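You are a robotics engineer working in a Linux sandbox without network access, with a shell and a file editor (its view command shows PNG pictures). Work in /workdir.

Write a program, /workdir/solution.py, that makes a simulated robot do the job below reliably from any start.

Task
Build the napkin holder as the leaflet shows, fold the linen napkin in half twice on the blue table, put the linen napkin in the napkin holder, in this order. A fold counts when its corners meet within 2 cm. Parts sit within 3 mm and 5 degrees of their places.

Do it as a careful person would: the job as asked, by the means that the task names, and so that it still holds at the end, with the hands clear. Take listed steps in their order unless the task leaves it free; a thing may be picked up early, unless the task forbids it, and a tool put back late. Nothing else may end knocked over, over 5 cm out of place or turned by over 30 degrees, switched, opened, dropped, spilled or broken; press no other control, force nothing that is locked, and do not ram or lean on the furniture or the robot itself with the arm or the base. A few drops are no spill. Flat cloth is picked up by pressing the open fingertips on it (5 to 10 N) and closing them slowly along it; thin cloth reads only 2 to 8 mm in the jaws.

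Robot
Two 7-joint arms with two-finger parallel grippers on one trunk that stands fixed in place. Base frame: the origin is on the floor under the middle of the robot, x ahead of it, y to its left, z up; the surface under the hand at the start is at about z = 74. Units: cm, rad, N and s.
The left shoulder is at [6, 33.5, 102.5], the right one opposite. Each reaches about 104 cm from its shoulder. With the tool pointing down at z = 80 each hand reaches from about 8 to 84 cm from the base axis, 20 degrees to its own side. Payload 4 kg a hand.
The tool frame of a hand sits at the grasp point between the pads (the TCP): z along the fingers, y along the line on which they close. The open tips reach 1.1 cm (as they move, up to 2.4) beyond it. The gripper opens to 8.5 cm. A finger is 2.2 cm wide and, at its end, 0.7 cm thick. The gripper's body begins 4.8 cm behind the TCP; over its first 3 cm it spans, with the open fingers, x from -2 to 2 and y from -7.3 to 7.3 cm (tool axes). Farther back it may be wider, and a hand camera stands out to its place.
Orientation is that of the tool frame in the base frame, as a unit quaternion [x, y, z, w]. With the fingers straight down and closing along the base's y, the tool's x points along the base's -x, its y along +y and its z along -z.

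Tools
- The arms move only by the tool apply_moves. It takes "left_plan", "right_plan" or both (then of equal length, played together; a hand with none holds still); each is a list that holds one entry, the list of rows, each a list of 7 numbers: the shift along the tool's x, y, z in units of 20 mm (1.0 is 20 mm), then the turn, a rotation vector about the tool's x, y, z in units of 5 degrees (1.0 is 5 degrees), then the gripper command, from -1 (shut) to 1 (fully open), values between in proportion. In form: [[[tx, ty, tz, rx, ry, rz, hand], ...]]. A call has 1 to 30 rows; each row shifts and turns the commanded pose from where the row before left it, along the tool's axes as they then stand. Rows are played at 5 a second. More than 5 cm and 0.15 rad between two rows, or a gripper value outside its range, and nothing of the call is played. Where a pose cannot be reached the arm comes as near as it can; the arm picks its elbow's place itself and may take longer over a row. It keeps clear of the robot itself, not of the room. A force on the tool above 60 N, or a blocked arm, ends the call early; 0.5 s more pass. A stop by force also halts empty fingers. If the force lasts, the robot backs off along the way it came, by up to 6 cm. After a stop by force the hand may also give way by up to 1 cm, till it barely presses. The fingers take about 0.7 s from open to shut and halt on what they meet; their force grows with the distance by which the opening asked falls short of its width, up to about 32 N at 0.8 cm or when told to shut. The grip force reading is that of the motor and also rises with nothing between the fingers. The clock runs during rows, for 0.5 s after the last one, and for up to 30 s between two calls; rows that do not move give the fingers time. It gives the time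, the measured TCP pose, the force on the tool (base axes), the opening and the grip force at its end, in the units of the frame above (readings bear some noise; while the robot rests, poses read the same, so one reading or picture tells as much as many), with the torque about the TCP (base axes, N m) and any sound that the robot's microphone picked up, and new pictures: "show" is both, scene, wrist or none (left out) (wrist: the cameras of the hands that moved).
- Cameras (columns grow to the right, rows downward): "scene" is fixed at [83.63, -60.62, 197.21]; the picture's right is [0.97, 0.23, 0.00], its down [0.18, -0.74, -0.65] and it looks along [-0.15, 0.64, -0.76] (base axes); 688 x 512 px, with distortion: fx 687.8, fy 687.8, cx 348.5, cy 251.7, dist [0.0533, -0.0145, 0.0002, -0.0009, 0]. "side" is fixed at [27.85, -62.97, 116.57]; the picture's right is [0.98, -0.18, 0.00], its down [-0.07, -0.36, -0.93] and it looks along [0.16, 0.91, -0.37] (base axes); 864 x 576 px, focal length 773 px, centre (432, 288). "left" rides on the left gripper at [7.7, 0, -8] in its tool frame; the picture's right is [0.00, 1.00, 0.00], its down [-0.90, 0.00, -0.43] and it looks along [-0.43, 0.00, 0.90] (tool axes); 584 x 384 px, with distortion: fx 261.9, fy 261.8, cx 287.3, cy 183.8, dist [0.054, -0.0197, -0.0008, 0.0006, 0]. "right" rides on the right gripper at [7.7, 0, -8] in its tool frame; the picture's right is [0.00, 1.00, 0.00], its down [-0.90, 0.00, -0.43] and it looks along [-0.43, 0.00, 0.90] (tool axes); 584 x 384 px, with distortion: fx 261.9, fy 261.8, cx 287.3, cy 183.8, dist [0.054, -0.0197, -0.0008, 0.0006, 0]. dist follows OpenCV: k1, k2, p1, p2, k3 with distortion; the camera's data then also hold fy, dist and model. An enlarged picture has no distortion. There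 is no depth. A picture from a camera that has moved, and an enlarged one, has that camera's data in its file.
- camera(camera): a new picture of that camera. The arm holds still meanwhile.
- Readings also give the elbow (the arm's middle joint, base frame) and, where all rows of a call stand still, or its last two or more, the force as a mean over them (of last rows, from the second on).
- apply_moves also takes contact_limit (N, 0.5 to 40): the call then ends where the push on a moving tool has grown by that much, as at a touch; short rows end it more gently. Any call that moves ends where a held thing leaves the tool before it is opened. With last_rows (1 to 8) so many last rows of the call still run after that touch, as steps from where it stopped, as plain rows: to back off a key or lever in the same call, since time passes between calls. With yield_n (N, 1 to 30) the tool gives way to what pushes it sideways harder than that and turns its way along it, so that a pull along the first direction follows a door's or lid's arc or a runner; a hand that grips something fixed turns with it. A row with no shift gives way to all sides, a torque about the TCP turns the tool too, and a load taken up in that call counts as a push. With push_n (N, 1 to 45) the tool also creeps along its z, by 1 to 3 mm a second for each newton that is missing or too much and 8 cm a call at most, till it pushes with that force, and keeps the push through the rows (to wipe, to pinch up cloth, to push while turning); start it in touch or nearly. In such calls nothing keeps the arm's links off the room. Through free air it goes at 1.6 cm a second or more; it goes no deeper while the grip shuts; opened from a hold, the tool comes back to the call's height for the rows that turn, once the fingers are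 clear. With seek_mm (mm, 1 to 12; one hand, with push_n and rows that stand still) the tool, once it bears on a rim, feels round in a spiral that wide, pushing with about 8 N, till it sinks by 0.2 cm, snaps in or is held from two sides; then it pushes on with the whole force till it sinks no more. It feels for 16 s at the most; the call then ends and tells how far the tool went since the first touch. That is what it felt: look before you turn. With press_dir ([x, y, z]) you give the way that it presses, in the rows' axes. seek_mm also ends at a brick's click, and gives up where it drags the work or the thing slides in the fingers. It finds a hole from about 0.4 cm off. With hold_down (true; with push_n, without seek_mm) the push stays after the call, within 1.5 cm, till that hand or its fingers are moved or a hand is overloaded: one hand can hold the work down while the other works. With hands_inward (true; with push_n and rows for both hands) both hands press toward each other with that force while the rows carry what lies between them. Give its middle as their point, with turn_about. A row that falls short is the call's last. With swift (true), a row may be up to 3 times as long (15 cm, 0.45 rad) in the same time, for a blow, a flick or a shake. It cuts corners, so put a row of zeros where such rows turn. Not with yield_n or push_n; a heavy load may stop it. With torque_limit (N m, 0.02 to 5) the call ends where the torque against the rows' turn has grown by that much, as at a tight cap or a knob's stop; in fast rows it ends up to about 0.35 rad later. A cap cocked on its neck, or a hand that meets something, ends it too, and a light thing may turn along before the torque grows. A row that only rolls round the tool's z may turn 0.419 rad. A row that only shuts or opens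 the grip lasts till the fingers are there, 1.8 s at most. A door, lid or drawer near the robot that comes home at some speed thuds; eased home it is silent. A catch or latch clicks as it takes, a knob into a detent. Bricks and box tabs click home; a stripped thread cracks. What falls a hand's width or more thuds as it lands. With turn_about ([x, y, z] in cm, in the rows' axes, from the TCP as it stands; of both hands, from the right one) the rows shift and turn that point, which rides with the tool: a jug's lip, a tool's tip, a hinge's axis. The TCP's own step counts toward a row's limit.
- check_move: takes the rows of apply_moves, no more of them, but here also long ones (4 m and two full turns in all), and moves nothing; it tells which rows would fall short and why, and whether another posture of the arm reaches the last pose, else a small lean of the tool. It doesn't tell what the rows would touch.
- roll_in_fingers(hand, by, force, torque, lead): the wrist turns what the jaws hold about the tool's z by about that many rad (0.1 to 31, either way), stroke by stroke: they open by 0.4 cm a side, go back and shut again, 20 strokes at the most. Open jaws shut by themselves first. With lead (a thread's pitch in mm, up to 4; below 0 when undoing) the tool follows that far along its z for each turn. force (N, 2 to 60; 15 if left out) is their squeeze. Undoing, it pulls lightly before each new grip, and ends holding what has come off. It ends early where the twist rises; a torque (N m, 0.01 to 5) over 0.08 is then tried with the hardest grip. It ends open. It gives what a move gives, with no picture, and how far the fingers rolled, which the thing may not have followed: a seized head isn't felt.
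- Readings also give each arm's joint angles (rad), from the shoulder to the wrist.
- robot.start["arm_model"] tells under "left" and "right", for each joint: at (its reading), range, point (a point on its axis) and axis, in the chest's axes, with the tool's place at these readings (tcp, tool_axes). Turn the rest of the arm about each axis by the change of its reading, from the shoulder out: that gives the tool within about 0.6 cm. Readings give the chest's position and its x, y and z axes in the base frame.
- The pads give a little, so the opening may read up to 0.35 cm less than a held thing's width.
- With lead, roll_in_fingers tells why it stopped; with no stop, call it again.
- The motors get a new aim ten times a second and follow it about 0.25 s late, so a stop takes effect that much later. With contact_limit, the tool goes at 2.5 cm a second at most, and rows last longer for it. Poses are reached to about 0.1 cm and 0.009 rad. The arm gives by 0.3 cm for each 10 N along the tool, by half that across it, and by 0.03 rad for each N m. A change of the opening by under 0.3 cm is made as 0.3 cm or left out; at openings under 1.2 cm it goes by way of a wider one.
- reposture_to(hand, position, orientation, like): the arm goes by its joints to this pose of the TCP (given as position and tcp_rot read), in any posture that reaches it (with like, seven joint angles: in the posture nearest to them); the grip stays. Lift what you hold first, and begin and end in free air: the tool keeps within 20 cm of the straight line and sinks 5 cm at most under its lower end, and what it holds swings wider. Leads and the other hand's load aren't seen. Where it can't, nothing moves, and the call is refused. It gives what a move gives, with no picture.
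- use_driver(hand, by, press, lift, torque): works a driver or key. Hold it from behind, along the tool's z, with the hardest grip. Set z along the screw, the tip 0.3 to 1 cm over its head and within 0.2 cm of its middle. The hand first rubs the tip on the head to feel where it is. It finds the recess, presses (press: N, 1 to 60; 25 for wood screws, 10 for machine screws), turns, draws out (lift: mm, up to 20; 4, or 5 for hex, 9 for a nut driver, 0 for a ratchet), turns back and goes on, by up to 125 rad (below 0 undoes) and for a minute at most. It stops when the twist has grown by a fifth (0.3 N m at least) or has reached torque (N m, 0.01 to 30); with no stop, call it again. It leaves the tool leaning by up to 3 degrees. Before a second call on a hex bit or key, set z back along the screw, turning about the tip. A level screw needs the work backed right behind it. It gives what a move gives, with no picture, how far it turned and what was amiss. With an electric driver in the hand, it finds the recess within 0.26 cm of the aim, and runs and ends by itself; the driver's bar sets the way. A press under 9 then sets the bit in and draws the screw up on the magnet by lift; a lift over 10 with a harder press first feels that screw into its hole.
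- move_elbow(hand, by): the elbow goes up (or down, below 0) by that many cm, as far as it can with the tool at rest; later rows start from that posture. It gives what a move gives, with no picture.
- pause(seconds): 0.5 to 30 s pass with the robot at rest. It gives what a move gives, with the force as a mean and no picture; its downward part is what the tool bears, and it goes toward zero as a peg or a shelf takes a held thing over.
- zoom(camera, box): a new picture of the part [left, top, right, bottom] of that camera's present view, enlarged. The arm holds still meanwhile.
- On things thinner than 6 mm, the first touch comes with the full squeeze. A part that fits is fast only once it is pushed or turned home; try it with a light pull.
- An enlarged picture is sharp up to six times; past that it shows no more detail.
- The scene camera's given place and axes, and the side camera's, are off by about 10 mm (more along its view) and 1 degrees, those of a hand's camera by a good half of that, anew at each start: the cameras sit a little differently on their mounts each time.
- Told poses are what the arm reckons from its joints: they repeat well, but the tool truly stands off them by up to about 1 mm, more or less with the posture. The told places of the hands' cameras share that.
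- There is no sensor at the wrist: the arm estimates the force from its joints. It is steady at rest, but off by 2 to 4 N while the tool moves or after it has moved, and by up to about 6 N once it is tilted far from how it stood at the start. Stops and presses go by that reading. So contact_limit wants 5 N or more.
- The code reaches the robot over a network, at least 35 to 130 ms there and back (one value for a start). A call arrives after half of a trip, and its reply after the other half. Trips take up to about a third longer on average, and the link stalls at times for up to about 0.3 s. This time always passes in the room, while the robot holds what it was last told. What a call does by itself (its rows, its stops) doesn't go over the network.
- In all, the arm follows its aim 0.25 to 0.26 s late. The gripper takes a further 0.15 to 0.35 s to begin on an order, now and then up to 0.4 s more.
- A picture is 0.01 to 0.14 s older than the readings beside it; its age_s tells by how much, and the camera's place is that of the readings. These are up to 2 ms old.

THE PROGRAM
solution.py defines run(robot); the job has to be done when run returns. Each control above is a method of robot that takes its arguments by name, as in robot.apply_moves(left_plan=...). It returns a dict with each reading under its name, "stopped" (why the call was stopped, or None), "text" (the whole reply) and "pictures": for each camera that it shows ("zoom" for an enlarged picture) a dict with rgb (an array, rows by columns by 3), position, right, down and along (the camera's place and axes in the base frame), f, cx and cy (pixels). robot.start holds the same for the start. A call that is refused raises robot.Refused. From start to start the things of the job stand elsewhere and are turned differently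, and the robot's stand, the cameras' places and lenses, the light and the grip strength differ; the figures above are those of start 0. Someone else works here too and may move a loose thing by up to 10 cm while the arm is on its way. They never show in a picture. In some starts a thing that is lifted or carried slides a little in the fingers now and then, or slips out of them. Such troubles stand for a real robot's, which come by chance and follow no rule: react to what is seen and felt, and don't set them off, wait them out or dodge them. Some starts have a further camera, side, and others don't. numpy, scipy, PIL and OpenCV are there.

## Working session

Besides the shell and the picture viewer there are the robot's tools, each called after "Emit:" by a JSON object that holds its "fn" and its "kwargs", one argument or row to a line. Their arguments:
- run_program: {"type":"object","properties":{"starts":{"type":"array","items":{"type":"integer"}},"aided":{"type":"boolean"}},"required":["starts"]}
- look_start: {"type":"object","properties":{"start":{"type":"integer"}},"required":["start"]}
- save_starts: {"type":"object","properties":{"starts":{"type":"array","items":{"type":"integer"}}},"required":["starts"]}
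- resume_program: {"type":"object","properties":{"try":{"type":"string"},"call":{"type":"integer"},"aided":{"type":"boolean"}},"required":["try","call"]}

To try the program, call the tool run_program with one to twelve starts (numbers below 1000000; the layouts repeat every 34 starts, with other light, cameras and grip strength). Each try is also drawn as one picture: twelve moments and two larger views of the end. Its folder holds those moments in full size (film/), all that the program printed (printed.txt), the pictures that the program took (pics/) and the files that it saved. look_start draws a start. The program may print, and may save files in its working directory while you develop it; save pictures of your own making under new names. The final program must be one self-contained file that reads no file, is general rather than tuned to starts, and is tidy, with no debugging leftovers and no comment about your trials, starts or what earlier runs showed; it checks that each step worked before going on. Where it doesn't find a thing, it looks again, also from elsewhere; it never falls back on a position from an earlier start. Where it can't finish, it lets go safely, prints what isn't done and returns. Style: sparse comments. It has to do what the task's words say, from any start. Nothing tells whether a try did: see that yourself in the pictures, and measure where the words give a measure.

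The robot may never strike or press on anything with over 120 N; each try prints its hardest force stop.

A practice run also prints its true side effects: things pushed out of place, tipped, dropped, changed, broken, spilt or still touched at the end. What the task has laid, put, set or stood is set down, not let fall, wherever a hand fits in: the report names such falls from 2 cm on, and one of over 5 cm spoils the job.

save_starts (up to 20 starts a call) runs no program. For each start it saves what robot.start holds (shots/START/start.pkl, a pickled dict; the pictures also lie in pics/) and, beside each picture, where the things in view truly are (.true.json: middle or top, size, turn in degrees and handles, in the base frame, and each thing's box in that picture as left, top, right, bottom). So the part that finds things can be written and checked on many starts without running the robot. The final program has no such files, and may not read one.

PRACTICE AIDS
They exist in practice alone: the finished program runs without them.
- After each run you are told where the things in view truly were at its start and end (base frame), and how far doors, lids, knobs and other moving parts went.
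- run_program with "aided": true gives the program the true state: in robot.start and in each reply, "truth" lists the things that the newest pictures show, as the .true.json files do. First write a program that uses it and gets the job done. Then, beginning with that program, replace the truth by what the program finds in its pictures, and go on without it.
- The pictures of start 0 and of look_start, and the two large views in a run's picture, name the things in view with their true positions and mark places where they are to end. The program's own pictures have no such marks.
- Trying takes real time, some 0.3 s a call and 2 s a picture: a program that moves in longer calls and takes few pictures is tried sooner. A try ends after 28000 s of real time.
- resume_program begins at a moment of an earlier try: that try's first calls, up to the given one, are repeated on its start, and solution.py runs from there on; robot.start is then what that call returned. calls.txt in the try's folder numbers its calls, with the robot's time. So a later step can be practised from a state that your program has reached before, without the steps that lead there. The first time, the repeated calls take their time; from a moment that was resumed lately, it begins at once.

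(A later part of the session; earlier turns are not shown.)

```bash
cd /workdir; cat src/base.py src/cloth.py src/dbg.py
```

```text
import math
import time

import cv2
import numpy as np
from scipy import ndimage, optimize
from scipy.spatial.transform import Rotation as Rot

UP = np.array([0.0, 0.0, 1.0])
QUARTER = math.pi / 2


class Trouble(Exception):
    pass


def unit(v):
    v = np.asarray(v, float)
    return v / (np.linalg.norm(v) + 1e-12)


def dist(a, b):
    return float(np.linalg.norm(np.asarray(a, float) - np.asarray(b, float)))


def wrap(a, period=2 * math.pi):
    return (a + period / 2) % period - period / 2


def heading(a):
    return np.array([math.cos(a), math.sin(a)])


def angle_of(v):
    return math.atan2(v[1], v[0])


def perp(v):
    return np.array([-v[1], v[0]])


def spun(v, a):
    return np.asarray(v) * math.cos(a) + perp(v) * math.sin(a)


def at(xy, z):
    return np.array([xy[0], xy[1], z], float)


def turn(axis, a):
    return Rot.from_rotvec(unit(axis) * a).as_matrix()


def rotvec(R):
    return Rot.from_matrix(R).as_rotvec()


def down(yaw, tilt=(0.0, 0.0)):
    """Fingers down with the camera looking along yaw; tilt (rad, level vector) swings the tips that way."""
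    return Rot.from_rotvec([tilt[1], -tilt[0], 0]).as_matrix() @ turn(UP, yaw) @ np.diag([-1.0, 1.0, -1.0])


def split(R):
    """The yaw and tilt of tool axes."""
    tilt = unit(R[:2, 2]) * math.acos(np.clip(-R[2, 2], -1, 1))
    return angle_of(-(down(0, tilt) @ np.diag([-1.0, 1.0, -1.0])).T @ R[:, 0]), tilt


def tip_reach(width):
    """How far the fingertips stand beyond the TCP at this opening."""
    return math.sqrt(5.715 ** 2 - (width / 2 - 0.49) ** 2) - 3.25


class Leg:
    def __init__(self, p, shift, yaw, change, tilt, bend, level):
        self.p, self.shift, self.yaw, self.change, self.tilt, self.bend, self.level = p, shift, yaw, change, tilt, bend, level
        self.length, self.angle = np.linalg.norm(shift), abs(change) + np.linalg.norm(bend)

    def pose(self, t):
        lean = self.tilt + self.bend * t
        if self.level:
            lean = (1 - t) * spun(self.tilt, self.change * t) + t * spun(self.tilt + self.bend, self.change * (t - 1))
        return self.p + self.shift * t, down(self.yaw + self.change * t, lean)


class Arm:
    def __init__(self, rig, name):
        self.rig, self.name = rig, name
        self.width = 8.5
        self.shoulder = np.array([6.0, 33.5 if name == "left" else -33.5, 102.5])
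        self.roll_sign = -1 if name == "left" else 1
        self.fix = np.zeros(6)

    def read(self, key):
        return self.rig.last[f"{self.name}_{key}"]

    p = property(lambda self: np.array(self.read("position"), float))
    R = property(lambda self: Rot.from_quat(self.read("tcp_rot")).as_matrix())
    q = property(lambda self: np.array(self.read("joint angles"), float))
    force = property(lambda self: np.array(self.read("ft_force"), float))
    opening = property(lambda self: float(self.read("gripper_width")))

    def rows(self, poses):
        p, R, out = self.p, self.R, []
        for pn, Rn, w in poses:
            out.append([*map(float, R.T @ (pn - p) / 2), *map(float, rotvec(R.T @ Rn) / math.radians(5)),
                        float(np.clip(w / 4.25 - 1, -1, 1))])
            p, R = pn, Rn
        return out

    def bearing(self, p):
        return angle_of(np.asarray(p)[:2] - self.shoulder[:2])

    def wrist_room(self, p, R):
        """How far the wrist's roll stays from its stop, which lies where the camera faces the shoulder."""
        return abs(wrap(split(R)[0] - self.bearing(p)))

    def stretch(self, p, R):
        """How far the wrist would stand beyond its reach."""
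        return dist(p - 31 * R[:, 2], self.shoulder) - 71

    def bend(self, p, R):
        """How far the wrist would be bent, with the elbow up."""
        d = p - 31 * R[:, 2] - self.shoulder
        length = np.linalg.norm(d)
        rise = math.asin(d[2] / length) - math.acos(np.clip((length ** 2 - 782) / (62.9 * length), -1, 1))
        return math.acos(at(unit(d[:2]) * math.cos(rise), math.sin(rise)) @ R[:, 2])

    def look(self):
        return View(self.rig.call("camera", camera=self.name)["pictures"][self.name], self.fix, self.opening)

    def unwound(self, p, R):
        return self.bearing(p) + (split(R)[0] - self.bearing(p)) % (2 * math.pi) - 2 * math.pi

    def legs(self, goals, level=False):
        """Straight legs through the goals, rolling the way the wrist can; level keeps a held thing level."""
        p, R, out = self.p, self.R, []
        yaw, tilt = split(R)
        mid = self.bearing(p) - math.pi + self.q[6] * self.roll_sign
        yaw = mid + wrap(yaw - mid)
        for pn, Rn in goals:
            pn, Rn = (p if pn is None else np.asarray(pn, float)), (R if Rn is None else Rn)
            change, bend = self.unwound(pn, Rn) - yaw, split(Rn)[1] - tilt
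            if abs(wrap(change)) < 0.05 and dist(p, pn) < 12:
                change = wrap(change)
            out.append(Leg(p, pn - p, yaw, change, tilt, bend, level))
            p, R, yaw, tilt = pn, Rn, yaw + change, tilt + bend
        return out

    def go(self, p=None, R=None, width=None, step=4.5, spin=0.14, **kw):
        if width is not None:
            self.width = width
        return self.via([(p, R)], step, spin, **kw)

    def via(self, goals, step=4.5, spin=0.14, level=False, **kw):
        return self.rig.move({self: goals}, step, spin, level, **kw)

    def push(self, force, rows=4, **kw):
        return self.rig.play({self: [(self.p, self.R, self.width)] * rows}, push_n=force, press_dir=[*map(float, -self.R[2])], **kw)

    def grip(self, width, rows=1, **kw):
        widths = np.linspace(self.width, width, rows + 1)[1:]
        return self.rig.play({self: [(self.p, self.R, w) for w in widths]}, **kw)


class Rig:
    def __init__(self, robot):
        self.robot = robot
        self.last = dict(robot.start)
        self.left, self.right = Arm(self, "left"), Arm(self, "right")

    def call(self, name, **kw):
        reply = getattr(self.robot, name)(**kw)
        self.last.update(reply)
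        return reply

    def move(self, goals, step=4.5, spin=0.14, level=False, **kw):
        """Moves one or both hands through their goals, in step with each other."""
        paths = {arm: [] for arm in goals}
        for k, legs in enumerate(zip(*(arm.legs(g, level) for arm, g in goals.items()))):
            if k == 0 or any(leg.length > 0.2 or leg.angle > 0.002 for leg in legs):
                n = max(1, math.ceil(max(max(leg.length / step, leg.angle / spin) for leg in legs)))
                for arm, leg in zip(goals, legs):
                    paths[arm] += [(*leg.pose(t), arm.width) for t in np.arange(1, n + 1) / n]
        return self.play(paths, **kw)

    def play(self, paths, **kw):
        """Plays pose lists for one or both arms; gives the reason for a stop, if any."""
        n = max(map(len, paths.values()))
        paths = {a: ps + [ps[-1]] * (n - len(ps)) for a, ps in paths.items()}
        size = math.ceil(n / math.ceil(n / 30))
        for k in range(0, n, size):
            plans = {f"{a.name}_plan": [a.rows(ps[k:k + size])] for a, ps in paths.items()}
            reply = self.call("apply_moves", **plans, **kw)
            for a, ps in paths.items():
                a.width = ps[k:k + size][-1][2]
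            if reply["stopped"]:
                return reply["stopped"]
        return None


SIDE = 35.5
X, Y = np.eye(2)


def tip_of(arm):
    return arm.p + arm.R[:, 2] * tip_reach(arm.opening)


def tip_pose(arm, tip, yaw, lean=(0.0, 0.0), way=None):
    """The pose with the shut fingertips at tip, leaning as given and then this way as far as the reach requires."""
    tip = np.asarray(tip, float)
    way = heading(arm.bearing(tip)) if way is None else way
    for a in np.arange(0, 1.3, 0.02):
        R = down(yaw, np.asarray(lean) + way * a)
        p = tip - R[:, 2] * tip_reach(0)
        if arm.stretch(p, R) < -1 and arm.bend(p, R) < 1.9:
            break
    return p, R


def within(arm, p, R):
    """The pose, drawn back towards the shoulder as far as the reach requires."""
    return p - at(heading(arm.bearing(p - 31 * R[:, 2])), 0) * 1.1 * max(arm.stretch(p, R) + 0.7, 0), R


def raised(arm, z):
    return within(arm, at(arm.p, max(arm.p[2], z)), arm.R)


def apart(one, other):
    """Roughly the gap between two hands in these poses."""
    balls = np.array([(0, 0, 0, 2.5), (0, 4, -6, 3.3), (0, -4, -6, 3.3), (7.7, 0, -9, 4), (0, 0, -14, 5.5), (0, 0, -22, 6), (0, 0, -31, 6.5), (0, 0, -40, 6.5)])
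    a, b = (p + balls[:, :3] @ R.T for p, R in (one, other))
    return (np.linalg.norm(a[:, None] - b, axis=2) - balls[:, 3] - balls[:, 3:]).min()


def pinch_pose(arm, spot, yaw, width, least=0.0):
    """Open fingertips on the spot; the hand leans about the line on which they close, so that both touch."""
    outward = heading(yaw) @ heading(arm.bearing(spot))
    way = heading(yaw) * np.sign(outward) if abs(outward) > 0.4 or least else heading(arm.bearing(spot))
    R = tip_pose(arm, spot, yaw, way * least, way)[1]
    low_edge = at(R[:2, 0] * np.clip(-R[2, 0] * 8, -1, 1), -1.1 * abs(R[2, 0]) - (width / 2 + 0.5) * abs(R[2, 1]))
    return spot - low_edge - R[:, 2] * tip_reach(width), R


def overhead(arm, centre, height, yaw=-QUARTER):
    """The pose from which the hand's camera has this point of the table in the middle of its free field."""
    for a in np.arange(0, 0.8, 0.02):
        R = down(yaw, heading(arm.bearing(centre)) * a)
        ray = R @ [-0.25, 0, 0.99]
        p = at(centre, TABLE) + ray * height / ray[2] - R @ [7.7, 0, -8]
        if arm.stretch(p, R) < -1:
            break
    return p, R


def yellow(view):
    return np.clip((view.warm - np.interp(view.light, (480, 700), (0.14, 0.03))) / 0.05, -1, 1).astype(np.float32)


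class Outline:
    """The napkin's outline on a level plane, anticlockwise in steps of STEP."""
    STEP = 0.2

    def __init__(self, grid, mask, known):
        contours, _ = cv2.findContours(mask.astype(np.uint8), cv2.RETR_EXTERNAL, cv2.CHAIN_APPROX_NONE)
        line = max(contours, key=cv2.contourArea)[:, 0, ::-1] * grid.cell + grid.lo
        line = ndimage.gaussian_filter1d(line, 1.0, axis=0, mode="wrap")
        area = cv2.contourArea(line.astype(np.float32), True)
        line = np.vstack([line, line[:1]])[::1 if area > 0 else -1]
        run = np.r_[0, np.cumsum(np.linalg.norm(np.diff(line, axis=0), axis=1))]
        self.points = np.stack([np.interp(np.arange(0, run[-1], self.STEP), run, c) for c in line.T], 1)
        self.area, self.centre = abs(area), grid.xy[mask].mean(0)
        self.seen = grid.value(grid.grown(~known, 0.45), self.points, 1) < 0.5

    def along(self, k, by):
        return self.points[(k + np.round(np.asarray(by) / self.STEP).astype(int)) % len(self.points)]

    def inward(self, k):
        return perp(unit(self.along(k, 1.2) - self.along(k, -1.2)))

    def straight(self, k, sense, slack=0.35):
        """How far the outline runs straight from point k, and in which direction."""
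        for length in np.arange(2.0, 40, 0.4):
            line = self.along(k, sense * np.arange(0.8, length + 0.5, self.STEP))
            way = unit(line[-1] - line[0])
            if np.abs((line - line[0]) @ perp(way)).max() > slack or not self.seen[(k + sense * int(length / self.STEP)) % len(self.seen)]:
                break
        return length, unit(self.along(k, sense * min(length, 8)) - self.along(k, sense * 0.8))

    def corners(self):
        """Convex corners as (score, index); a square one that stands out between straight hems scores most."""
        ahead, behind = (np.roll(self.points, -s * 12, 0) - self.points for s in (1, -1))
        bend = wrap(np.arctan2(*ahead.T[::-1]) - np.arctan2(*-behind.T[::-1]))
        found = []
        for k in np.flatnonzero((bend == ndimage.maximum_filter1d(bend, 21, mode="wrap")) & (bend > 0.7) & self.seen):
            (a, one), (b, other) = self.straight(k, 1), self.straight(k, -1)
            found.append((min(a, b, 7) + 0.3 * min(max(a, b), 12) - 6 * abs(one @ other) + 0.4 * dist(self.points[k], self.centre), k))
        return sorted(found, reverse=True)

    def farthest(self, way):
        return int(np.argmax(self.points @ way))

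    def hem(self, through, way, half=2.0):
        """Where the outline crosses the line through a point, going this way."""
        d = self.points - through
        along = (d @ way)[(np.abs(d @ perp(way)) < half) & (d @ way > 0)]
        return through + way * np.median(along[along > along.max() - 2.5])

    def frame(self, way):
        """The middle, the axis nearest to this way and the two extents of the enclosing rectangle."""
        centre, _, degrees = cv2.minAreaRect(self.points.astype(np.float32))
        axis = spun(way, wrap(math.radians(degrees) - angle_of(way), QUARTER))
        return np.array(centre), axis, np.ptp(self.points @ axis), np.ptp(self.points @ perp(axis))

import pickle, traceback
ORDER = []
T0 = time.time()
NAP = False
LOG = open('log.txt', 'w')
VIEWS = []
np.set_printoptions(precision=2, suppress=True, linewidth=200)
def log(*a):
    print(*a, file=LOG, flush=True)
def truth(rig, name):
    return [t for t in rig.last.get('truth', []) if t['name'] == name and 'centre' in t]
def nap(rig):
    t = truth(rig, 'linen napkin')
    return t[0] if t else None
def st(rig, tag, arms='L'):
    o = f"[{rig.last['t']:.0f}s c{rig.calls} v{len(VIEWS)-1}] {tag}"
    for a in (rig.left, rig.right):
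        if a.name[0].upper() in arms:
            o += f" {a.name[0].upper()} p={a.p} F={a.force} w={a.opening} gf={a.read('grip_force')}"
    n = nap(rig)
    if n and NAP: o += f" nap={n['own_corners']} open={n['lies_open']} top={n['top_z']}"
    log(o)
Rig.calls = 0
_call = Rig.call
def call(self, name, **kw):
    r = _call(self, name, **kw); self.calls += 1
    if 'short' in r['text'] or 'reach' in r['text']: log('   TEXT', ' | '.join(l for l in r['text'].split('\n') if 'short' in l or 'reach' in l)[:300], self.left.q, self.right.q, self.left.p, self.right.p, [x.name+':'+str(x.lineno) for x in traceback.extract_stack()[-6:-2]])
    if r.get('stopped') and ('force on the tool changed' not in r['stopped'] or 'contact_limit' not in kw): log('   STOP', r['stopped'][:200])
    if 'seek_mm' in kw: log('   SEEK', r['text'][:260].replace('\n', ' '))
    return r
Rig.call = call
_look = Arm.look
def look(self):
    v = _look(self); pic = dict(self.rig.last['pictures'][self.name]); pic['rgb'] = None
    VIEWS.append(dict(arm=self.name, pic=pic, opening=self.opening, p=self.p, R=self.R, fix=self.fix, truth=self.rig.last.get('truth'), call=self.rig.calls))
    cv2.imwrite(f'v{len(VIEWS)-1:03d}.png', v.rgb[..., ::-1])
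    pickle.dump(VIEWS, open('views.pkl', 'wb'))
    return v
Arm.look = look
def err(rig, box):
    name, per = {21.2: ('side slat', 180), 2.0: ('corner post', 90), 27.8: ('napkin holder', 90)}[box.size[0]]
    T = truth(rig, name)
    if not T: return f'at {box.centre}'
    t = min(T, key=lambda t: dist(t['centre'], box.centre))
    return f"err {box.centre - t['centre']} {wrap(math.degrees(box.yaw) - t['yaw'], per):.0f} tilt {t['tilt']}/{math.degrees(math.acos(min(1,abs(box.axes[2,2])))):.1f}"
def dbg(tag, self, *a):
    rig = self.rig
    if tag == 'go_on': return rig.last['t'] < LIMIT
    if tag == 'sweep':
        SWEEPS.append(SWEEPS.pop(0)); st(rig, f'sweep {SWEEPS[-1]}', ''); return SWEEPS[-1]
    if tag == 'cal': st(rig, f'cal {a[0]:.2f} {a[1][:, :3].ravel()} {err(rig, self.base)}', '')
    elif tag == 'parts': st(rig, 'parts ' + ' '.join(f'{b.size[0]}{b.centre}' for b in self.loose), '')
    elif tag in ('base', 'part'): st(rig, f'{tag} {a[1]:.2f} {err(rig, a[0])}', '')
    elif tag == 'grasp':
        h = self.held_box(); VIEWS[-1]['held'] = (self.held.size, self.held.centre, self.held.axes)
        st(rig, f'{tag} {a[1]:.2f} {err(rig, a[0])} moved {a[0].centre - h.centre} {np.degrees(rotvec(h.axes.T @ a[0].axes))}', '')
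    elif tag == 'hover': st(rig, f'hover {self.held_box().centre - a[0].centre} lean {np.linalg.norm(split(self.arm.R)[1]):.2f}')
    elif tag == 'seek': st(rig, f'seek {self.held_box().centre - a[0].centre}')
    elif tag == 'press': st(rig, f'press {a[1]:.2f}')
    elif tag == 'lifted': st(rig, tag)
    elif tag == 'seen':
        o = a[0]; M, n, l, w = o.frame(X); VIEWS[-1]['outline'] = o.points; pickle.dump(VIEWS, open('views.pkl', 'wb'))
        st(rig, f'seen area {o.area / SIDE ** 2:.3f} M {M} a {angle_of(n):.2f} size {l:.2f} {w:.2f} hidden {np.sum(~o.seen)} {K(rig)}', '')
    elif tag == 'pinched': st(rig, 'pinched ' + ' '.join(f'{arm.name[0]} {tip_of(arm)} lean {np.linalg.norm(split(R)[1]):.2f} F {arm.force[2]} w {arm.opening}' for arm, (p, R) in a[0].items()), '')
    elif tag in ('hung', 'in', 'end', 'got', 'combed'):
        if rig.last.get('truth') is not None: rig.left.look(); rig.right.look() if tag not in ('hung', 'combed') else 0
        st(rig, f'{tag} w {rig.left.opening} {rig.right.opening} {K(rig)}' + (f' tip {tip_of(rig.right)}' if tag == 'got' else ''), '')
    elif tag == 'flat':
        n = nap(rig)
        if n:
            k = np.array(n['own_corners'])[:, :2]; ORDER[:] = [int(np.argmax(k @ w)) for w in ((-1, -1), (1, -1), (1, 1), (-1, 1))]
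    elif tag == 'mishap': ORDER[:] = []; st(rig, f'mishap {a[0]} w {rig.left.opening} {rig.right.opening}', '')
    elif tag == 'lowest': st(rig, f'lowest {a[0]} {a[1]:.2f} {K(rig)}', '')
    else: st(rig, tag + ' ' + ' '.join(map(str, a)), '')
def K(rig):
    n = nap(rig)
    if not n: return ''
    k = np.array(n['own_corners']); d = sorted(dist(k[i], k[j]) for i in range(4) for j in range(i))
    if ORDER:
        k = k[ORDER]
        if d[-1] > 20: return f"F1 near {(k[0] - k[1]).round(1)} far {(k[3] - k[2]).round(1)} z {k[:, 2]}"
        c = (k - k.mean(0)).round(1)
        return f"F2 max {d[-1]:.1f} x {c[:, 0]} y {c[:, 1]} z {k[:, 2]} top {n['top_z']}"
    return f"K {str(k.tolist()).replace(' ','')} pairs {d[0]:.1f} {d[1]:.1f} max {d[-1]:.1f} top {n['top_z']}"
```

```bash
cd /workdir; cat src/vision.py src/parts.py
```

```text
TABLE = 74.0
BASE, SLAT, POST = np.array([27.8, 27.8, 1.8]), np.array([21.2, 1.2, 3.6]), np.array([2.0, 2.0, 4.8])
BASE_TOP, SOCKET, CHAMFER, LEAFLET = TABLE + 1.8, 12.2, 0.1, 42.5


class View:
    """One picture with its camera; fix is the camera's mounting error (shift, turn) in its own axes."""

    def __init__(self, pic, fix=None, opening=None):
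        self.rgb = np.asarray(pic["rgb"])
        self.told = np.array(pic["position"], float), Rot.from_matrix(np.array([pic[k] for k in ("right", "down", "along")], float).T).as_matrix()
        self.K = np.array([[pic["f"], 0, pic["cx"] - 0.5], [0, pic.get("fy", pic["f"]), pic["cy"] - 0.5], [0, 0, 1]])
        self.lens = np.array(pic.get("dist", np.zeros(5)), float)
        self.mount(np.zeros(6) if fix is None else fix)
        img = cv2.GaussianBlur(self.rgb.astype(np.float32), (0, 0), 0.7)
        r, g, b = cv2.split(img)
        self.light = r + g + b
        self.shade = np.sqrt(self.light)
        self.tint = r - b
        self.warm = (r - b) / (r + b + 12)
        self.colour = np.sqrt(img)
        # Sun bleaches the blue top to white, so bright pixels must be truly warm to count as a thing.
        self.thing = np.clip((self.warm - np.interp(self.light, (420, 660), (-0.08, 0.015))) / np.interp(self.light, (420, 700), (0.06, 0.02)), -1, 1).astype(np.float32)
        self.free = np.ones(r.shape, np.float32)
        if opening is not None:
            self.hide_hand(opening)

    def mount(self, fix):
        self.pos = self.told[0] + self.told[1] @ fix[:3]
        self.axes = self.told[1] @ Rot.from_rotvec(fix[3:]).as_matrix()

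    def pixels(self, X):
        z = np.maximum(X[..., 2], 1e-3)
        x, y = np.clip(X[..., 0] / z, -1.5, 1.5), np.clip(X[..., 1] / z, -1.5, 1.5)
        k1, k2, p1, p2, k3 = self.lens
        s = x * x + y * y
        radial = 1 + s * (k1 + s * (k2 + s * k3))
        u = x * radial + 2 * p1 * x * y + p2 * (s + 2 * x * x)
        v = y * radial + p1 * (s + 2 * y * y) + 2 * p2 * x * y
        return np.stack([u * self.K[0, 0] + self.K[0, 2], v * self.K[1, 1] + self.K[1, 2]], -1)

    def project(self, P):
        return self.pixels((np.asarray(P, float) - self.pos) @ self.axes)

    def rays(self, uv):
        n = cv2.undistortPoints(np.asarray(uv, float).reshape(-1, 1, 2), self.K, self.lens).reshape(-1, 2)
        return np.c_[n, np.ones(len(n))] @ self.axes.T

    def ground(self, uv, z):
        d = self.rays(uv)
        return self.pos + d * ((z - self.pos[2]) / np.minimum(d[:, 2], -1e-3))[:, None]

    def hide_hand(self, opening):
        """Masks the fingers and their links, which the hand's own camera always sees."""
        to_camera = np.array([[0, 1, 0], [-0.903, 0, -0.43], [-0.43, 0, 0.903]])
        y, tip = opening / 2, tip_reach(opening)
        for side in (1, -1):
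            for box in ([(1.3, y - 0.25, tip + 0.3), (1.3, y + 1.0, tip + 0.3), (1.4, y - 0.3, tip - 4), (1.4, y + 1.5, tip - 4)],
                        [(1.7, y - 0.1, tip - 3.4), (1.7, y + 2.0, tip - 3.2), (2.2, y + 3.6, tip - 4.6), (2.2, 8.0, -7.0), (2.2, 0.3, -7.5)]):
                pts = np.array([(s * a, side * b, c) for a, b, c in box for s in (1, -1)])
                uv = self.project(self.told[0] + (pts - [7.7, 0, -8]) @ to_camera.T @ self.told[1].T)
                cv2.fillConvexPoly(self.free, cv2.convexHull(uv.astype(np.int32)), 0)
        self.free = cv2.erode(self.free, np.ones((13, 13), np.uint8))

    def covers(self, box, uv, margin=3):
        hull = cv2.convexHull(self.project(box.corners()).astype(np.float32))
        return np.array([cv2.pointPolygonTest(hull, (float(u), float(v)), True) > -margin for u, v in uv])

    def sample(self, image, uv, outside=0.0):
        uv = np.asarray(uv, np.float32)
        grid = uv if uv.ndim == 3 else uv.reshape(-1, 1, 2)
        out = cv2.remap(image, grid[..., 0], grid[..., 1], cv2.INTER_LINEAR, borderValue=outside)
        return out.reshape(uv.shape[:-1] + image.shape[2:])


class Grid:
    """A level map of the table: rows run along x, columns along y."""

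    def __init__(self, lo, hi, cell):
        self.lo, self.cell = np.array(lo, float), cell
        self.xy = np.stack(np.meshgrid(np.arange(lo[0], hi[0], cell), np.arange(lo[1], hi[1], cell), indexing="ij"), -1)

    def seen(self, view, image, z):
        """The image laid on the plane z, and where the view covers it."""
        uv = view.project(np.dstack([self.xy, np.full(self.xy.shape[:2], z)]))
        return view.sample(image, uv), view.sample(view.free, uv) > 0.99

    def index(self, xy):
        return (np.asarray(xy, float)[..., :2] - self.lo) / self.cell

    def value(self, image, xy, outside=0.0):
        ij = np.moveaxis(self.index(xy), -1, 0)
        return ndimage.map_coordinates(image.astype(np.float32), ij.reshape(2, -1), order=1, cval=outside).reshape(ij.shape[1:])

    def fill(self, polygon, grow=0.0):
        mask = np.zeros(self.xy.shape[:2], np.uint8)
        cv2.fillPoly(mask, [np.round(self.index(polygon)[:, ::-1] * 16).astype(np.int32)], 1, shift=4)
        return self.grown(mask > 0, grow) if grow else mask > 0

    def depth(self, mask):
        return cv2.distanceTransform(mask.astype(np.uint8), cv2.DIST_L2, 5) * self.cell

    def grown(self, mask, by):
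        return self.depth(~mask) <= by if by > 0 else self.depth(mask) > -by


class Box:
    def __init__(self, size, centre, axes):
        self.size, self.centre, self.axes = size, np.asarray(centre, float), axes

    yaw = property(lambda self: angle_of(self.axes[:, 0]))

    def points(self, local):
        return self.centre + np.asarray(local, float) @ self.axes.T

    def shifted(self, x):
        """The box after a level move (x, y, yaw)."""
        return Box(self.size, self.centre + at(x, 0), turn(UP, x[2]) @ self.axes)

    def corners(self):
        return self.points(np.array(list(np.ndindex(2, 2, 2))) * self.size - self.size / 2)

    def footprint(self):
        return cv2.convexHull(self.corners()[:, :2].astype(np.float32))[:, 0]

    def gap(self, P):
        outside = np.abs((np.asarray(P, float) - self.centre) @ self.axes) - self.size / 2
        return np.linalg.norm(np.maximum(outside, 0), axis=-1) + np.minimum(outside.max(-1), 0)

    def outline(self, view):
        """Points on the outline as the view sees it, with the edge's direction and the way inward."""
        eye, half, e, out = (view.pos - self.centre) @ self.axes, self.size / 2, np.eye(3), []
        for k, i, j in ((0, 1, 2), (1, 2, 0), (2, 0, 1)):
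            for a, b in ((1, 1), (1, -1), (-1, 1), (-1, -1)):
                if (a * eye[i] > half[i]) != (b * eye[j] > half[j]):
                    edge = a * half[i] * e[i] + b * half[j] * e[j]
                    out += [(edge + t * e[k], e[k], -edge) for t in np.linspace(0.25 - half[k], half[k] - 0.25, 5 + int(half[k]))]
        return np.array(out)


HOLES = [(a * SOCKET, b * SOCKET) for a in (1, -1) for b in (1, -1)]
GROOVES = [(0, SOCKET), (0, -SOCKET), (-SOCKET, 0)]


def top_marks(sockets):
    """Points on the rims of the base and of these sockets, in the base's frame, whose +x is the open side."""
    out = []
    for c in [(0, 0)] + sockets:
        size = (2.02, 2.02) if all(c) else (21.23, 1.25) if c[1] else (1.25, 21.23) if c[0] else BASE[:2]
        for n in np.array([(1, 0), (-1, 0), (0, 1), (0, -1)]):
            across, along = np.abs(n) @ size, np.abs(perp(n)) @ size
            out += [(at(c + n * across / 2 + perp(n) * t, BASE[2] / 2 - CHAMFER), at(perp(n), 0), at(n if any(c) else -n, 0))
                    for t in np.linspace(0.35 - along / 2, along / 2 - 0.35, 5 + int(along / 2))]
    return np.array(out)


class Edges:
    """For marks on a box, the nearest places in a picture where the image rises in the marks' direction."""

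    def __init__(self, view, box, marks, image, span, least, hidden_by=()):
        P, along, inward = box.points(marks[:, 0]), marks[:, 1] @ box.axes.T, marks[:, 2] @ box.axes.T
        uv = view.project(P)
        t = view.project(P + 0.05 * along) - uv
        n = np.stack([-t[:, 1], t[:, 0]], 1) / (np.linalg.norm(t, axis=1, keepdims=True) + 1e-9)
        n *= np.sign(np.sum(n * (view.project(P + 0.05 * inward) - uv), 1))[:, None]
        s = np.arange(-span - 1, span + 1.01, 0.5)
        line = uv[:, None] + s[None, :, None] * n[:, None]
        profile = view.sample(image, line)
        rise = profile[:, 4:] - profile[:, :-4]
        if rise.ndim == 3:
            rise = np.linalg.norm(rise, axis=2)
        k = np.clip(np.argmax(rise * (1 - 0.3 * (s[2:-2] / span) ** 2), 1), 1, rise.shape[1] - 2)
        a, b, c = (rise[np.arange(len(k)), k + d] for d in (-1, 0, 1))
        offset = s[2:-2][k] + 0.25 * np.clip((a - c) / np.minimum(a - 2 * b + c, -1e-6), -2, 2)
        visible = view.sample(view.free, line[:, [0, -1]]).min(1) > 0.99
        for other in hidden_by:
            visible &= ~view.covers(other, uv)
        ok = visible & (b > least)
        self.view, self.count = view, int(visible.sum())
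        self.local, self.uv, self.n = marks[ok, 0], (uv + offset[:, None] * n)[ok], n[ok]

    def errors(self, box):
        return np.sum((self.view.project(box.points(self.local)) - self.uv) * self.n, 1)


def fit(model, prior, find, spans):
    """Fits model(x), a box, to the edges that find(box, span) gives; returns it and the share of edges that agree."""
    x = np.zeros(len(prior))
    for span in spans:
        edges = find(model(x), span)

        def errors(x):
            box = model(x)
            return np.concatenate([e.errors(box) for e in edges] + [x / prior])
        x = optimize.least_squares(errors, x, loss="cauchy", f_scale=max(span / 4, 0.6), x_scale=prior, max_nfev=12).x
    agree = np.sum(np.abs(errors(x)[:-len(x)]) < 1.5)
    return model(x), agree / max(sum(e.count for e in edges), 12)


def outline_edges(views, box, span, hidden_by=()):
    return [Edges(v, box, box.outline(v), v.tint, span, 5, hidden_by) for v in views]


def base_edges(views, base, span, sockets, hidden_by=()):
    if span > 5:
        return outline_edges(views, base, span, hidden_by)
    return [Edges(v, base, top_marks(sockets), v.shade, span, 1.2, hidden_by) for v in views]


def match(grid, image, length, width, margin, angles):
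    """For each cell, how well a rectangle there covers the image and leaves its margin free, and at which angle."""
    n = math.ceil((math.hypot(length, width) / 2 + margin + 0.5) / grid.cell)
    xy = np.stack(np.mgrid[-n:n + 1, -n:n + 1], -1) * grid.cell
    scores = []
    for a in angles:
        out = np.maximum(np.abs(xy @ heading(a)) - length / 2, np.abs(xy @ perp(heading(a))) - width / 2)
        inside, ring = np.clip(-out / grid.cell, 0, 1), (out > 0.4) & (out < 0.4 + margin)
        scores.append(cv2.filter2D(image, -1, inside / inside.sum() - 0.6 * ring / ring.sum(), borderType=cv2.BORDER_CONSTANT))
    return np.max(scores, 0), np.asarray(angles)[np.argmax(scores, 0)]


def spot_base(views):
    """The base as a wooden square with blue around it, or None."""
    grid = Grid((15, -30), (95, 70), 0.4)
    layers = [grid.seen(v, np.clip((v.warm - 0.1) / 0.15, -1, 1), BASE_TOP) for v in views]
    wood = sum(m * ok for m, ok in layers) / np.maximum(sum(ok for _, ok in layers), 1).astype(np.float32)
    score, angle = match(grid, wood, BASE[0], BASE[1], 1.5, np.radians(np.arange(0, 90, 3)))
    k = np.unravel_index(np.argmax(score), score.shape)
    return Box(BASE, at(grid.xy[k], TABLE + BASE[2] / 2), turn(UP, angle[k])) if score[k] > 0.8 else None


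def face_open_side(views, base):
    """Turns the base's frame so that +x is the side without a groove."""
    def contrast(box):
        t = np.linspace(-9, 9, 19)
        groove, board = (box.points(np.c_[np.full(19, x), t, np.full(19, 0.8)]) for x in (SOCKET, SOCKET - 2))
        seen = [v.sample(v.free, v.project(groove)) > 0.99 for v in views]
        steps = np.concatenate([(v.sample(v.shade, v.project(board)) - v.sample(v.shade, v.project(groove)))[ok] for v, ok in zip(views, seen)])
        return np.median(np.abs(steps)) if len(steps) else np.inf
    return min((base.shifted((0, 0, k * math.pi / 2)) for k in range(4)), key=contrast)


def calibrate(groups, base):
    """Fits the base together with the mounting error of each group's camera."""
    prior = np.array([3, 3, 0.3] + [0.7, 0.7, 0.7, 0.02, 0.02, 0.02] * len(groups))
    views = sum(groups, [])

    def model(x, start):
        for k, group in enumerate(groups):
            for v in group:
                v.mount(fixes[k] + x[3 + 6 * k:9 + 6 * k])
        model.x = x
        return start.shifted(x)
    fixes = np.zeros((len(groups), 6))
    base, _ = fit(lambda x: model(x, base), prior, lambda b, span: outline_edges(views, b, span), (18, 10, 6))
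    fixes = fixes + model.x[3:].reshape(-1, 6)
    base = face_open_side(views, base)
    base, share = fit(lambda x: model(x, base), prior, lambda b, span: base_edges(views, b, span, HOLES + GROOVES), (4, 2, 2))
    return base, fixes + model.x[3:].reshape(-1, 6), share


def occupied(grid, views, heights):
    """From -1 to 1: whether something other than the blue top fills these heights over each cell in every view."""
    layers = [grid.seen(v, v.thing, TABLE + z) for v in views for z in heights]
    lowest = np.sort([np.where(ok, m, 1) for m, ok in layers], 0)[:len(heights)].mean(0)
    return np.where(sum(ok for _, ok in layers) > len(heights), lowest, -1).astype(np.float32)


def settle(views, box, spans=(6, 3, 2), hidden_by=()):
    return fit(box.shifted, np.array([1.5, 1.5, 0.5]), lambda b, span: outline_edges(views, b, span, hidden_by), spans)


def spot_parts(grid, views, allowed, size, axes):
    """Boxes of this size and attitude that rest on the table, the best seen first."""
    extent, found = np.abs(axes) @ size, []
    filled = occupied(grid, views, np.linspace(0.3, extent[2] - 0.4, 3))
    score, angle = match(grid, filled, extent[0], extent[1], 0.8, np.arange(0, math.pi, 0.1 if extent[0] < 10 else 0.04))
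    score[~allowed] = 0
    for _ in range(14):
        k = np.unravel_index(np.argmax(score), score.shape)
        if score[k] < 0.8:
            break
        box = Box(size, at(grid.xy[k], TABLE + extent[2] / 2), turn(UP, angle[k]) @ axes)
        box, share = settle(views, box)
        if share > 0.55 and share + score[k] > 1.8:
            found.append((share + score[k], box))
        score[grid.fill(box.footprint(), 1.2 + extent[1] / 2)] = 0
    return [box for _, box in sorted(found, key=lambda f: -f[0])]


class Room:
    """The table top, and the leaflet that leans back at its far side."""

    def __init__(self, views):
        self.grid = grid = Grid((14, -22), (96, 112), 0.3)
        blue = np.any([(m < -0.5) & ok for m, ok in (grid.seen(v, v.thing, TABLE) for v in views)], 0)
        blue = largest(grid.grown(grid.grown(blue, -0.7), 0.7))
        self.near = float(np.percentile(grid.xy[np.argmax(blue, 0), 0, 0][blue.any(0)], 20))
        self.right = float(np.percentile(grid.xy[0, np.argmax(blue, 1), 1][blue.any(1)], 20))
        self.foot, self.back = self.find_leaflet(views, blue)
        level = np.dstack([grid.xy, np.full(blue.shape, TABLE)])
        self.top = np.all((grid.xy > (self.near, self.right)) & (grid.xy < (self.near + 64, 100)), -1) & (self.leaflet_gap(level) > 0.3)

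    def find_leaflet(self, views, blue):
        """The middle of the leaflet's foot, a bright edge of known length, and the way that it leans."""
        grid = self.grid
        layers = [grid.seen(v, v.colour[..., 0].copy(), TABLE) for v in views]
        red = np.ma.median(np.ma.array([m for m, _ in layers], mask=[~ok for _, ok in layers]), 0)
        paper = np.clip((red - np.ma.median(red[blue])) / 6, 0, 1).filled(0.3).astype(np.float32)
        xy = np.stack(np.mgrid[-50:51, -90:91], -1) * grid.cell
        angles, scores = np.arange(-0.4, 0.4, 0.02), []
        for a in angles:
            deep, wide = xy @ heading(a), np.abs(xy @ perp(heading(a))) - LEAFLET / 2
            zones = [(0, 1.5, wide < 0, 1), (0, 7, wide < 0, 1), (-1.5, 0, wide < 0, -1), (0, 2, (wide > 0) & (wide < 3), -0.4)]
            masks = [((deep > lo) & (deep < hi) & side, weight) for lo, hi, side, weight in zones]
            scores.append(cv2.filter2D(paper, -1, sum(m * w / m.sum() for m, w in masks)))
        likely = (np.abs(grid.xy[..., 0] - self.near - 44) < 14) & (np.abs(grid.xy[..., 1] - 45) < 25)
        k, i, j = np.unravel_index(np.argmax(np.array(scores) - 9 * ~likely), (len(angles), *blue.shape))
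        return grid.xy[i, j], heading(angles[k])

    def leaflet_gap(self, P):
        d = np.asarray(P, float) - at(self.foot, TABLE)
        return np.max([d @ at(-0.81 * self.back, 0.59), np.abs(d[..., :2] @ perp(self.back)) - LEAFLET / 2, d[..., 2] - 27], 0)


def largest(mask):
    blobs, n = ndimage.label(mask)
    return blobs == 1 + np.argmax(np.bincount(blobs.ravel())[1:]) if n else mask
```

```bash
cd /workdir; cat src/build.py
```

```text
def hand_points(p, R, width, dense=False):
    """Points on the fingers, the gripper's body, the camera and the wrist."""
    y, tip = width / 2, tip_reach(width)
    half = [(x, y + dy, tip - dz) for x in (-1.1, 0, 1.1) for dy, dz in ((0, 0), (0.7, 0), (0.9, 1.5), (1.2, 3.2))]
    half += [(x, b, z) for x in (-2, 2) for b, z in ((y + 3.6, tip - 5), (7.3, -5.5), (7.3, -7.8))]
    half += [(10.5, 3, -7), (10.5, 3, -12), (5, 3, -6.5)] + [(x, b, z) for x, b in ((6, 0), (4, 4), (0, 6), (-4, 4), (-6, 0)) for z in (-14, -22)]
    if dense:
        half += [(x, b, z) for x in (-2, 2) for b in (1, 2.5, 4, 5.5) for z in (-4, -5.5, -7, -8.5)]
        half += [(x, b, z) for x, b in ((-4, 0), (-3.5, 2), (-2.5, 4)) for z in np.arange(-18, -9, 1.5)]
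    return p + np.array(half + [(x, -b, z) for x, b, z in half]) @ R.T


class Builder:
    """Puts the slats and posts into the base with the left hand."""

    def __init__(self, rig):
        self.rig, self.arm = rig, rig.left
        self.base = self.room = self.held = self.origin = None
        self.loose, self.filled = [], []

    def free_sockets(self, size):
        return [s for s in (GROOVES if size is SLAT else HOLES) if s not in self.filled]

    def seat(self, socket):
        size, sunk = (POST, 1.2) if all(socket) else (SLAT, 0.9)
        centre = self.base.points(at(socket, (BASE[2] + size[2]) / 2 - sunk))
        return Box(size, centre, self.base.axes @ turn(UP, 0 if socket[1] else math.pi / 2))

    def seated(self):
        return [self.seat(s) for s in self.filled]

    def view_from(self, arm, p, yaw, tilt=(0, 0)):
        rise = [(at(arm.p, 92), None)] if arm.p[2] < 90 else []
        arm.width = 8.5 if arm.p[2] >= 90 else arm.width
        arm.via(rise + [(p, down(yaw, tilt))])
        return arm.look()

    def circle(self, arm, centre, yaws):
        """Views of the base from different sides, heights and leans."""
        plan = zip(yaws, (96, 101, 95, 99), (6, -6, 7, -7), (0.0, -0.25, 0.1, -0.15))
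        return [self.view_from(arm, at(centre + perp(heading(yaw)) * side - heading(yaw) * lean * 20, z), yaw, heading(yaw) * lean) for yaw, z, side, lean in plan]

    def survey(self):
        stations = [((50, 26, 102), -4.7), ((56, 45, 104), -3.1), ((48, 72, 102), -1.5), ((42, 58, 102), -0.1), ((44, 38, 102), -0.7)]
        if dist(self.arm.p, stations[0][0]) > dist(self.arm.p, stations[-2][0]):
            stations.reverse()
        return [self.view_from(self.arm, p, yaw) for p, yaw in stations]

    def get_bearings(self):
        left, right = self.rig.left, self.rig.right
        first = [right.look()]
        for p, yaw in (((40, 10, 108), -0.1), ((50, -2, 108), -4.4), (None, None)):
            self.base = spot_base(first)
            if self.base or p is None:
                break
            first.append(self.view_from(right, p, yaw))
        if not self.base:
            raise Trouble("the holder's base was not found")
        centre = self.base.centre[:2]
        theirs = first + self.circle(right, centre, (-0.2, -1.4, -2.5, -3.4))
        right.go((26, -34, 108), down(-2.5))
        survey = self.survey()
        ours = self.circle(left, centre, (-4.7, -3.6, -2.4, -1.4))
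        self.base, fixes, share = calibrate([ours + survey, theirs], spot_base(ours[-2:] + theirs[-2:]) or self.base)
        dbg('cal', self, share, fixes)
        if share < 0.6:
            raise Trouble("the cameras could not be checked against the base")
        left.fix, right.fix = fixes
        self.room = Room(survey + ours + theirs)
        self.find_parts(survey)

    def find_parts(self, views):
        grid = self.room.grid
        allowed = self.room.top & ~grid.fill(self.base.footprint(), 0.3)
        self.loose = []
        for size in (SLAT, POST):
            if self.free_sockets(size):
                for box in spot_parts(grid, views, allowed, size, np.eye(3))[:len(self.free_sockets(size))]:
                    self.loose.append(box)
                    allowed &= ~grid.fill(box.footprint(), 0.8)
        dbg('parts', self)

    def find_base(self, views):
        rough = spot_base(views)
        if rough:
            rough = rough.shifted((0, 0, wrap(rough.yaw - self.base.yaw, math.pi / 2) - (rough.yaw - self.base.yaw)))
            self.base = rough
            return self.refit_base(views, (10, 5, 3, 2))
        return False

    def refit_base(self, views, spans=(5, 3, 2)):
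        hidden = self.seated() + ([self.held_box()] if self.held else [])
        sockets = self.free_sockets(SLAT) + self.free_sockets(POST)
        base, share = fit(self.base.shifted, np.array([1, 1, 0.05]), lambda b, span: base_edges(views, b, span, sockets, hidden), spans)
        dbg('base', self, base, share)
        if share > 0.6:
            self.base = base
        return share > 0.6

    def held_box(self, held=None):
        held, p, R = held or self.held, self.arm.p, self.arm.R
        return Box(held.size, p + R @ held.centre, R @ held.axes)

    @staticmethod
    def tool_for(held, box):
        R = box.axes @ held.axes.T
        return box.centre - R @ held.centre, R

    def cost(self, held, box, width, others):
        """How awkward it is to hold the box there with this grasp; infinite where it cannot be done."""
        p, R = self.tool_for(held, box)
        stretch, room = self.arm.stretch(p + 4 * UP, R), self.arm.wrist_room(p, R)
        points = hand_points(p, R, width)
        gap = min([self.room.leaflet_gap(points).min() - 1] + [o.gap(points).min() for o in others])
        if stretch > 0.5 or room < 0.4 or gap < -0.35:
            return math.inf
        return max(0, stretch + 2) * 0.4 + 4 * max(0, 0.5 - gap) + 2 * max(0, 0.8 - room)

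    def goals(self, held):
        """The seats that this grasp can fill, with their cost."""
        out, turns = [], 2 if held.size is SLAT else 4
        for socket in self.free_sockets(held.size):
            for k in range(turns):
                goal = self.seat(socket).shifted((0, 0, 2 * math.pi * k / turns))
                out.append((self.cost(held, Box(goal.size, goal.centre + UP * 0.8, goal.axes), goal.size[1] + 0.8, self.seated()), socket, goal))
        return [g for g in out if g[0] < math.inf]

    def plan(self, parts):
        """The part and the grasp that are easiest to take and to put in."""
        options = []
        for part in parts:
            slat = part.size is SLAT
            others = [o for o in self.loose if o is not part] + self.seated() + [self.base]
            for shift in (2.0, 3.5, 5.0, 6.5) if slat else (0.0,):
                for lean in (0, 0.15, -0.15, 0.3, -0.3, 0.45, -0.45):
                    R = down(math.pi, (lean, 0))
                    p = np.array([shift, 0, part.size[2] / 2 - 1.55]) - R[:, 2] * tip_reach(part.size[1])
                    held = Box(part.size, -R.T @ p, R.T)
                    goals = self.goals(held)
                    for k in range(0, 4, 2 if slat else 1):
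                        box = part.shifted((0, 0, k * math.pi / 2))
                        take = self.cost(held, box, part.size[1] + 1.6, others) + 3 * abs(lean) + 0.1 * shift
                        roll = self.arm.unwound(*self.tool_for(held, box))
                        for put, socket, goal in goals:
                            swing = abs(self.arm.unwound(*self.tool_for(held, goal)) - roll)
                            options.append((take + put + 0.1 * swing, part, box, held))
        best = min(options, key=lambda o: o[0], default=(math.inf,))
        return best[1:] if best[0] < math.inf else None

    def travel(self, p, R):
        """Goes over everything on the table, and turns only well away from the leaflet."""
        arm, z = self.arm, max(p[2], 86)
        limit = self.room.foot[0] - (14 if self.held and self.held.size is SLAT else 4)
        start, end = (np.array([min(q[0], limit), q[1], z]) for q in (arm.p, p))
        return arm.via([(at(arm.p, max(arm.p[2], z)), None), (start, None), (end, R), (at(p, z), R), (p, R)], level=True)

    def arrive(self, p, R):
        for _ in range(3):
            self.arm.go(p, R, step=2.5)
            if dist(self.arm.p, p) < 0.07 and np.linalg.norm(rotvec(self.arm.R.T @ R)) < 0.008:
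                break

    def take(self, part, box, held):
        arm, width = self.arm, part.size[1]
        others = [o for o in self.loose if o is not part]
        p, R = self.tool_for(held, box)
        arm.width = width + 3
        self.travel(p + UP * 6.5, R)
        for _ in range(2):
            found, share = settle([arm.look()], box, (12, 6, 3, 2), others)
            dbg('part', self, found, share)
            if share < 0.6:
                return False
            shift, box = dist(found.centre, box.centre), found
            p, R = self.tool_for(held, box)
            if shift < 0.6:
                break
            arm.go(p + UP * 6.5, R)
        arm.go(p + UP * 2.2, R, width=width + 1.6)
        if arm.go(p, R, step=0.6, contact_limit=8):
            arm.go(p + UP * 8)
            return False
        arm.grip(0)
        self.loose.remove(part)
        if abs(arm.opening - width) > 0.3:
            arm.grip(width + 1.6)
            arm.go(p + UP * 8)
            return False
        R = arm.R
        self.held = Box(part.size, R.T @ (box.centre - arm.p), R.T @ box.axes)
        self.origin = box
        arm.go(arm.p + UP * 7.5, step=2.5)
        dbg('lifted', self)
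        return True

    def holding(self):
        if self.held and abs(self.arm.opening - self.held.size[1]) > 0.35:
            self.held = None
        return self.held is not None

    def put_in(self):
        arm = self.arm
        for _ in range(3):
            goals = self.goals(self.held) if self.holding() else []
            if not goals:
                return False
            roll = arm.unwound(arm.p, arm.R)
            _, socket, goal = min(goals, key=lambda g: g[0] + 0.1 * abs(arm.unwound(*self.tool_for(self.held, g[2])) - roll))
            p, R = self.tool_for(self.held, goal)
            aside = at(unit(self.base.centre[:2] - goal.centre[:2]) * 4 + unit(R[:2, 0]) * 3, 0) if goal.size is SLAT else 0
            self.travel(p + UP * 7 + aside, R)
            if not self.holding():
                return False
            yaw = goal.yaw - self.base.yaw
            if self.refit_base([arm.look()]):
                goal = self.seat(socket)
                return self.insert(socket, goal.shifted((0, 0, self.base.yaw + yaw - goal.yaw)))
            arm.go(at(self.base.centre * 0.6 + arm.p * 0.4, 102))
            self.find_base([arm.look()])
        return False

    def insert(self, socket, goal):
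        arm = self.arm
        p, R = self.tool_for(self.held, goal)
        sunk = BASE_TOP - goal.centre[2] + goal.size[2] / 2
        arm.go(p + UP * 7, R)
        self.arrive(p + UP * 3.2, R)
        dbg('hover', self, goal)
        if not self.holding():
            return False
        arm.via([(p + UP * (sunk + 0.3), R)] + [(p + UP * z, R) for z in np.arange(sunk + 0.1, -0.2, -0.21)], step=0.45, contact_limit=12)
        dbg('seek', self, goal)
        if arm.p[2] - p[2] > sunk - 0.35 and self.holding():
            arm.push(10, seek_mm=3.5)
            dbg('seek', self, goal)
        if arm.p[2] - p[2] > sunk - 0.3 or not self.holding():
            arm.go(p + UP * 7, step=2)
            return False
        return self.press_home(socket, self.held_box(), goal)

    def press_home(self, socket, part, goal):
        """Lets go, and presses with the shut fingertips, whose height then tells whether the part is home."""
        arm, R = self.arm, self.arm.R
        arm.go(arm.p + UP * 0.1, width=goal.size[1] + 0.9)
        self.held = None
        lowest = R[:, 2] * tip_reach(0) + R[:, 0] * np.clip(-R[2, 0] * 8, -0.9, 0.9)
        p = at(part.centre, goal.centre[2] + goal.size[2] / 2) - lowest
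        arm.via([(arm.p + UP * 3.2, None), (p + UP * 2.2, R)])
        arm.go(p + UP * 1.4, R, width=0)
        arm.go(p - UP * 0.9, R, step=0.3, contact_limit=7)
        arm.push(20)
        proud = arm.p[2] - p[2]
        dbg('press', self, goal, proud)
        arm.go(arm.p + UP * 5)
        if abs(proud) < 0.3:
            self.filled.append(socket)
        return abs(proud) < 0.3

    def set_down(self, box):
        arm = self.arm
        p, R = self.tool_for(self.held, box)
        self.travel(p + UP * 7.5, R)
        arm.go(p + UP * 3, R)
        arm.go(p - UP * 0.6, R, step=0.4, contact_limit=9)
        arm.grip(box.size[1] + 1.6, rows=3)
        self.held = None
        arm.go(arm.p + UP * 7)
        self.loose.append(box)

    def slide_base(self, offset, moves):
        """Pushes on the base's left side with the open fingertips, this far from its middle, through these level moves."""
        arm, base = self.arm, self.base
        skew = wrap(base.yaw, QUARTER)
        R, out = down(skew - QUARTER), at(heading(skew + QUARTER), 0)
        p = at(base.centre[:2] + heading(skew) * offset, TABLE + 0.6 + tip_reach(8.5)) + out * (BASE[1] / 2 + 1.2)
        held = Box(BASE, R.T @ (base.centre - p), R.T @ base.axes)
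        arm.width = 8.5
        self.travel(p + out * 2.3 + UP * 8, R)
        arm.go(p + out * 2.3, R, step=2)
        arm.via([(p, R)] + [self.tool_for(held, base.shifted(move)) for move in moves], step=0.8, spin=0.04)
        dbg('pushed', self, offset, moves[-1], arm.force)
        arm.via([(arm.p + (0, 1.5, z), None) for z in (0, 12)])
        for yaw in (-1.6, -2.6, -0.9):
            if self.find_base([self.view_from(arm, at(base.centre[:2] + moves[-1][:2], 102), yaw)]):
                return
        raise Trouble("the holder was not found again")

    def make_room(self):
        """Sets the holder square at the table's right edge, so that the right hand can work beside it."""
        for _ in range(3):
            skew, corners = wrap(self.base.yaw, QUARTER), self.base.footprint()
            room = corners[:, 1].min() - self.room.right - 0.8
            shift = min(corners[:, 1].max() - 17, room)
            if abs(skew) > 0.17 and room > -2:
                lever = heading(skew) * math.copysign(9.4, skew)
                self.slide_base(math.copysign(7.5, skew), [at(spun(lever, a) - lever, a) for a in -skew * np.linspace(0.2, 1, 5)])
            elif shift > 1.5:
                self.slide_base(0, [np.array([0, -shift, -skew * min(1, shift / 4)])])
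            else:
                return

    def build(self):
        self.get_bearings()
        for _ in range(20):
            size = SLAT if self.free_sockets(SLAT) else POST
            if not self.free_sockets(size):
                return
            plan = self.plan([b for b in self.loose if b.size is size])
            if not (plan and self.take(*plan) and self.put_in()):
                dbg('failed', self)
                self.misses = getattr(self, 'misses', 0) + 1
                if self.holding():
                    self.set_down(self.origin)
                else:
                    self.find_parts(self.survey())
                if self.misses > 2: break
        raise Trouble("the holder is not complete")
```

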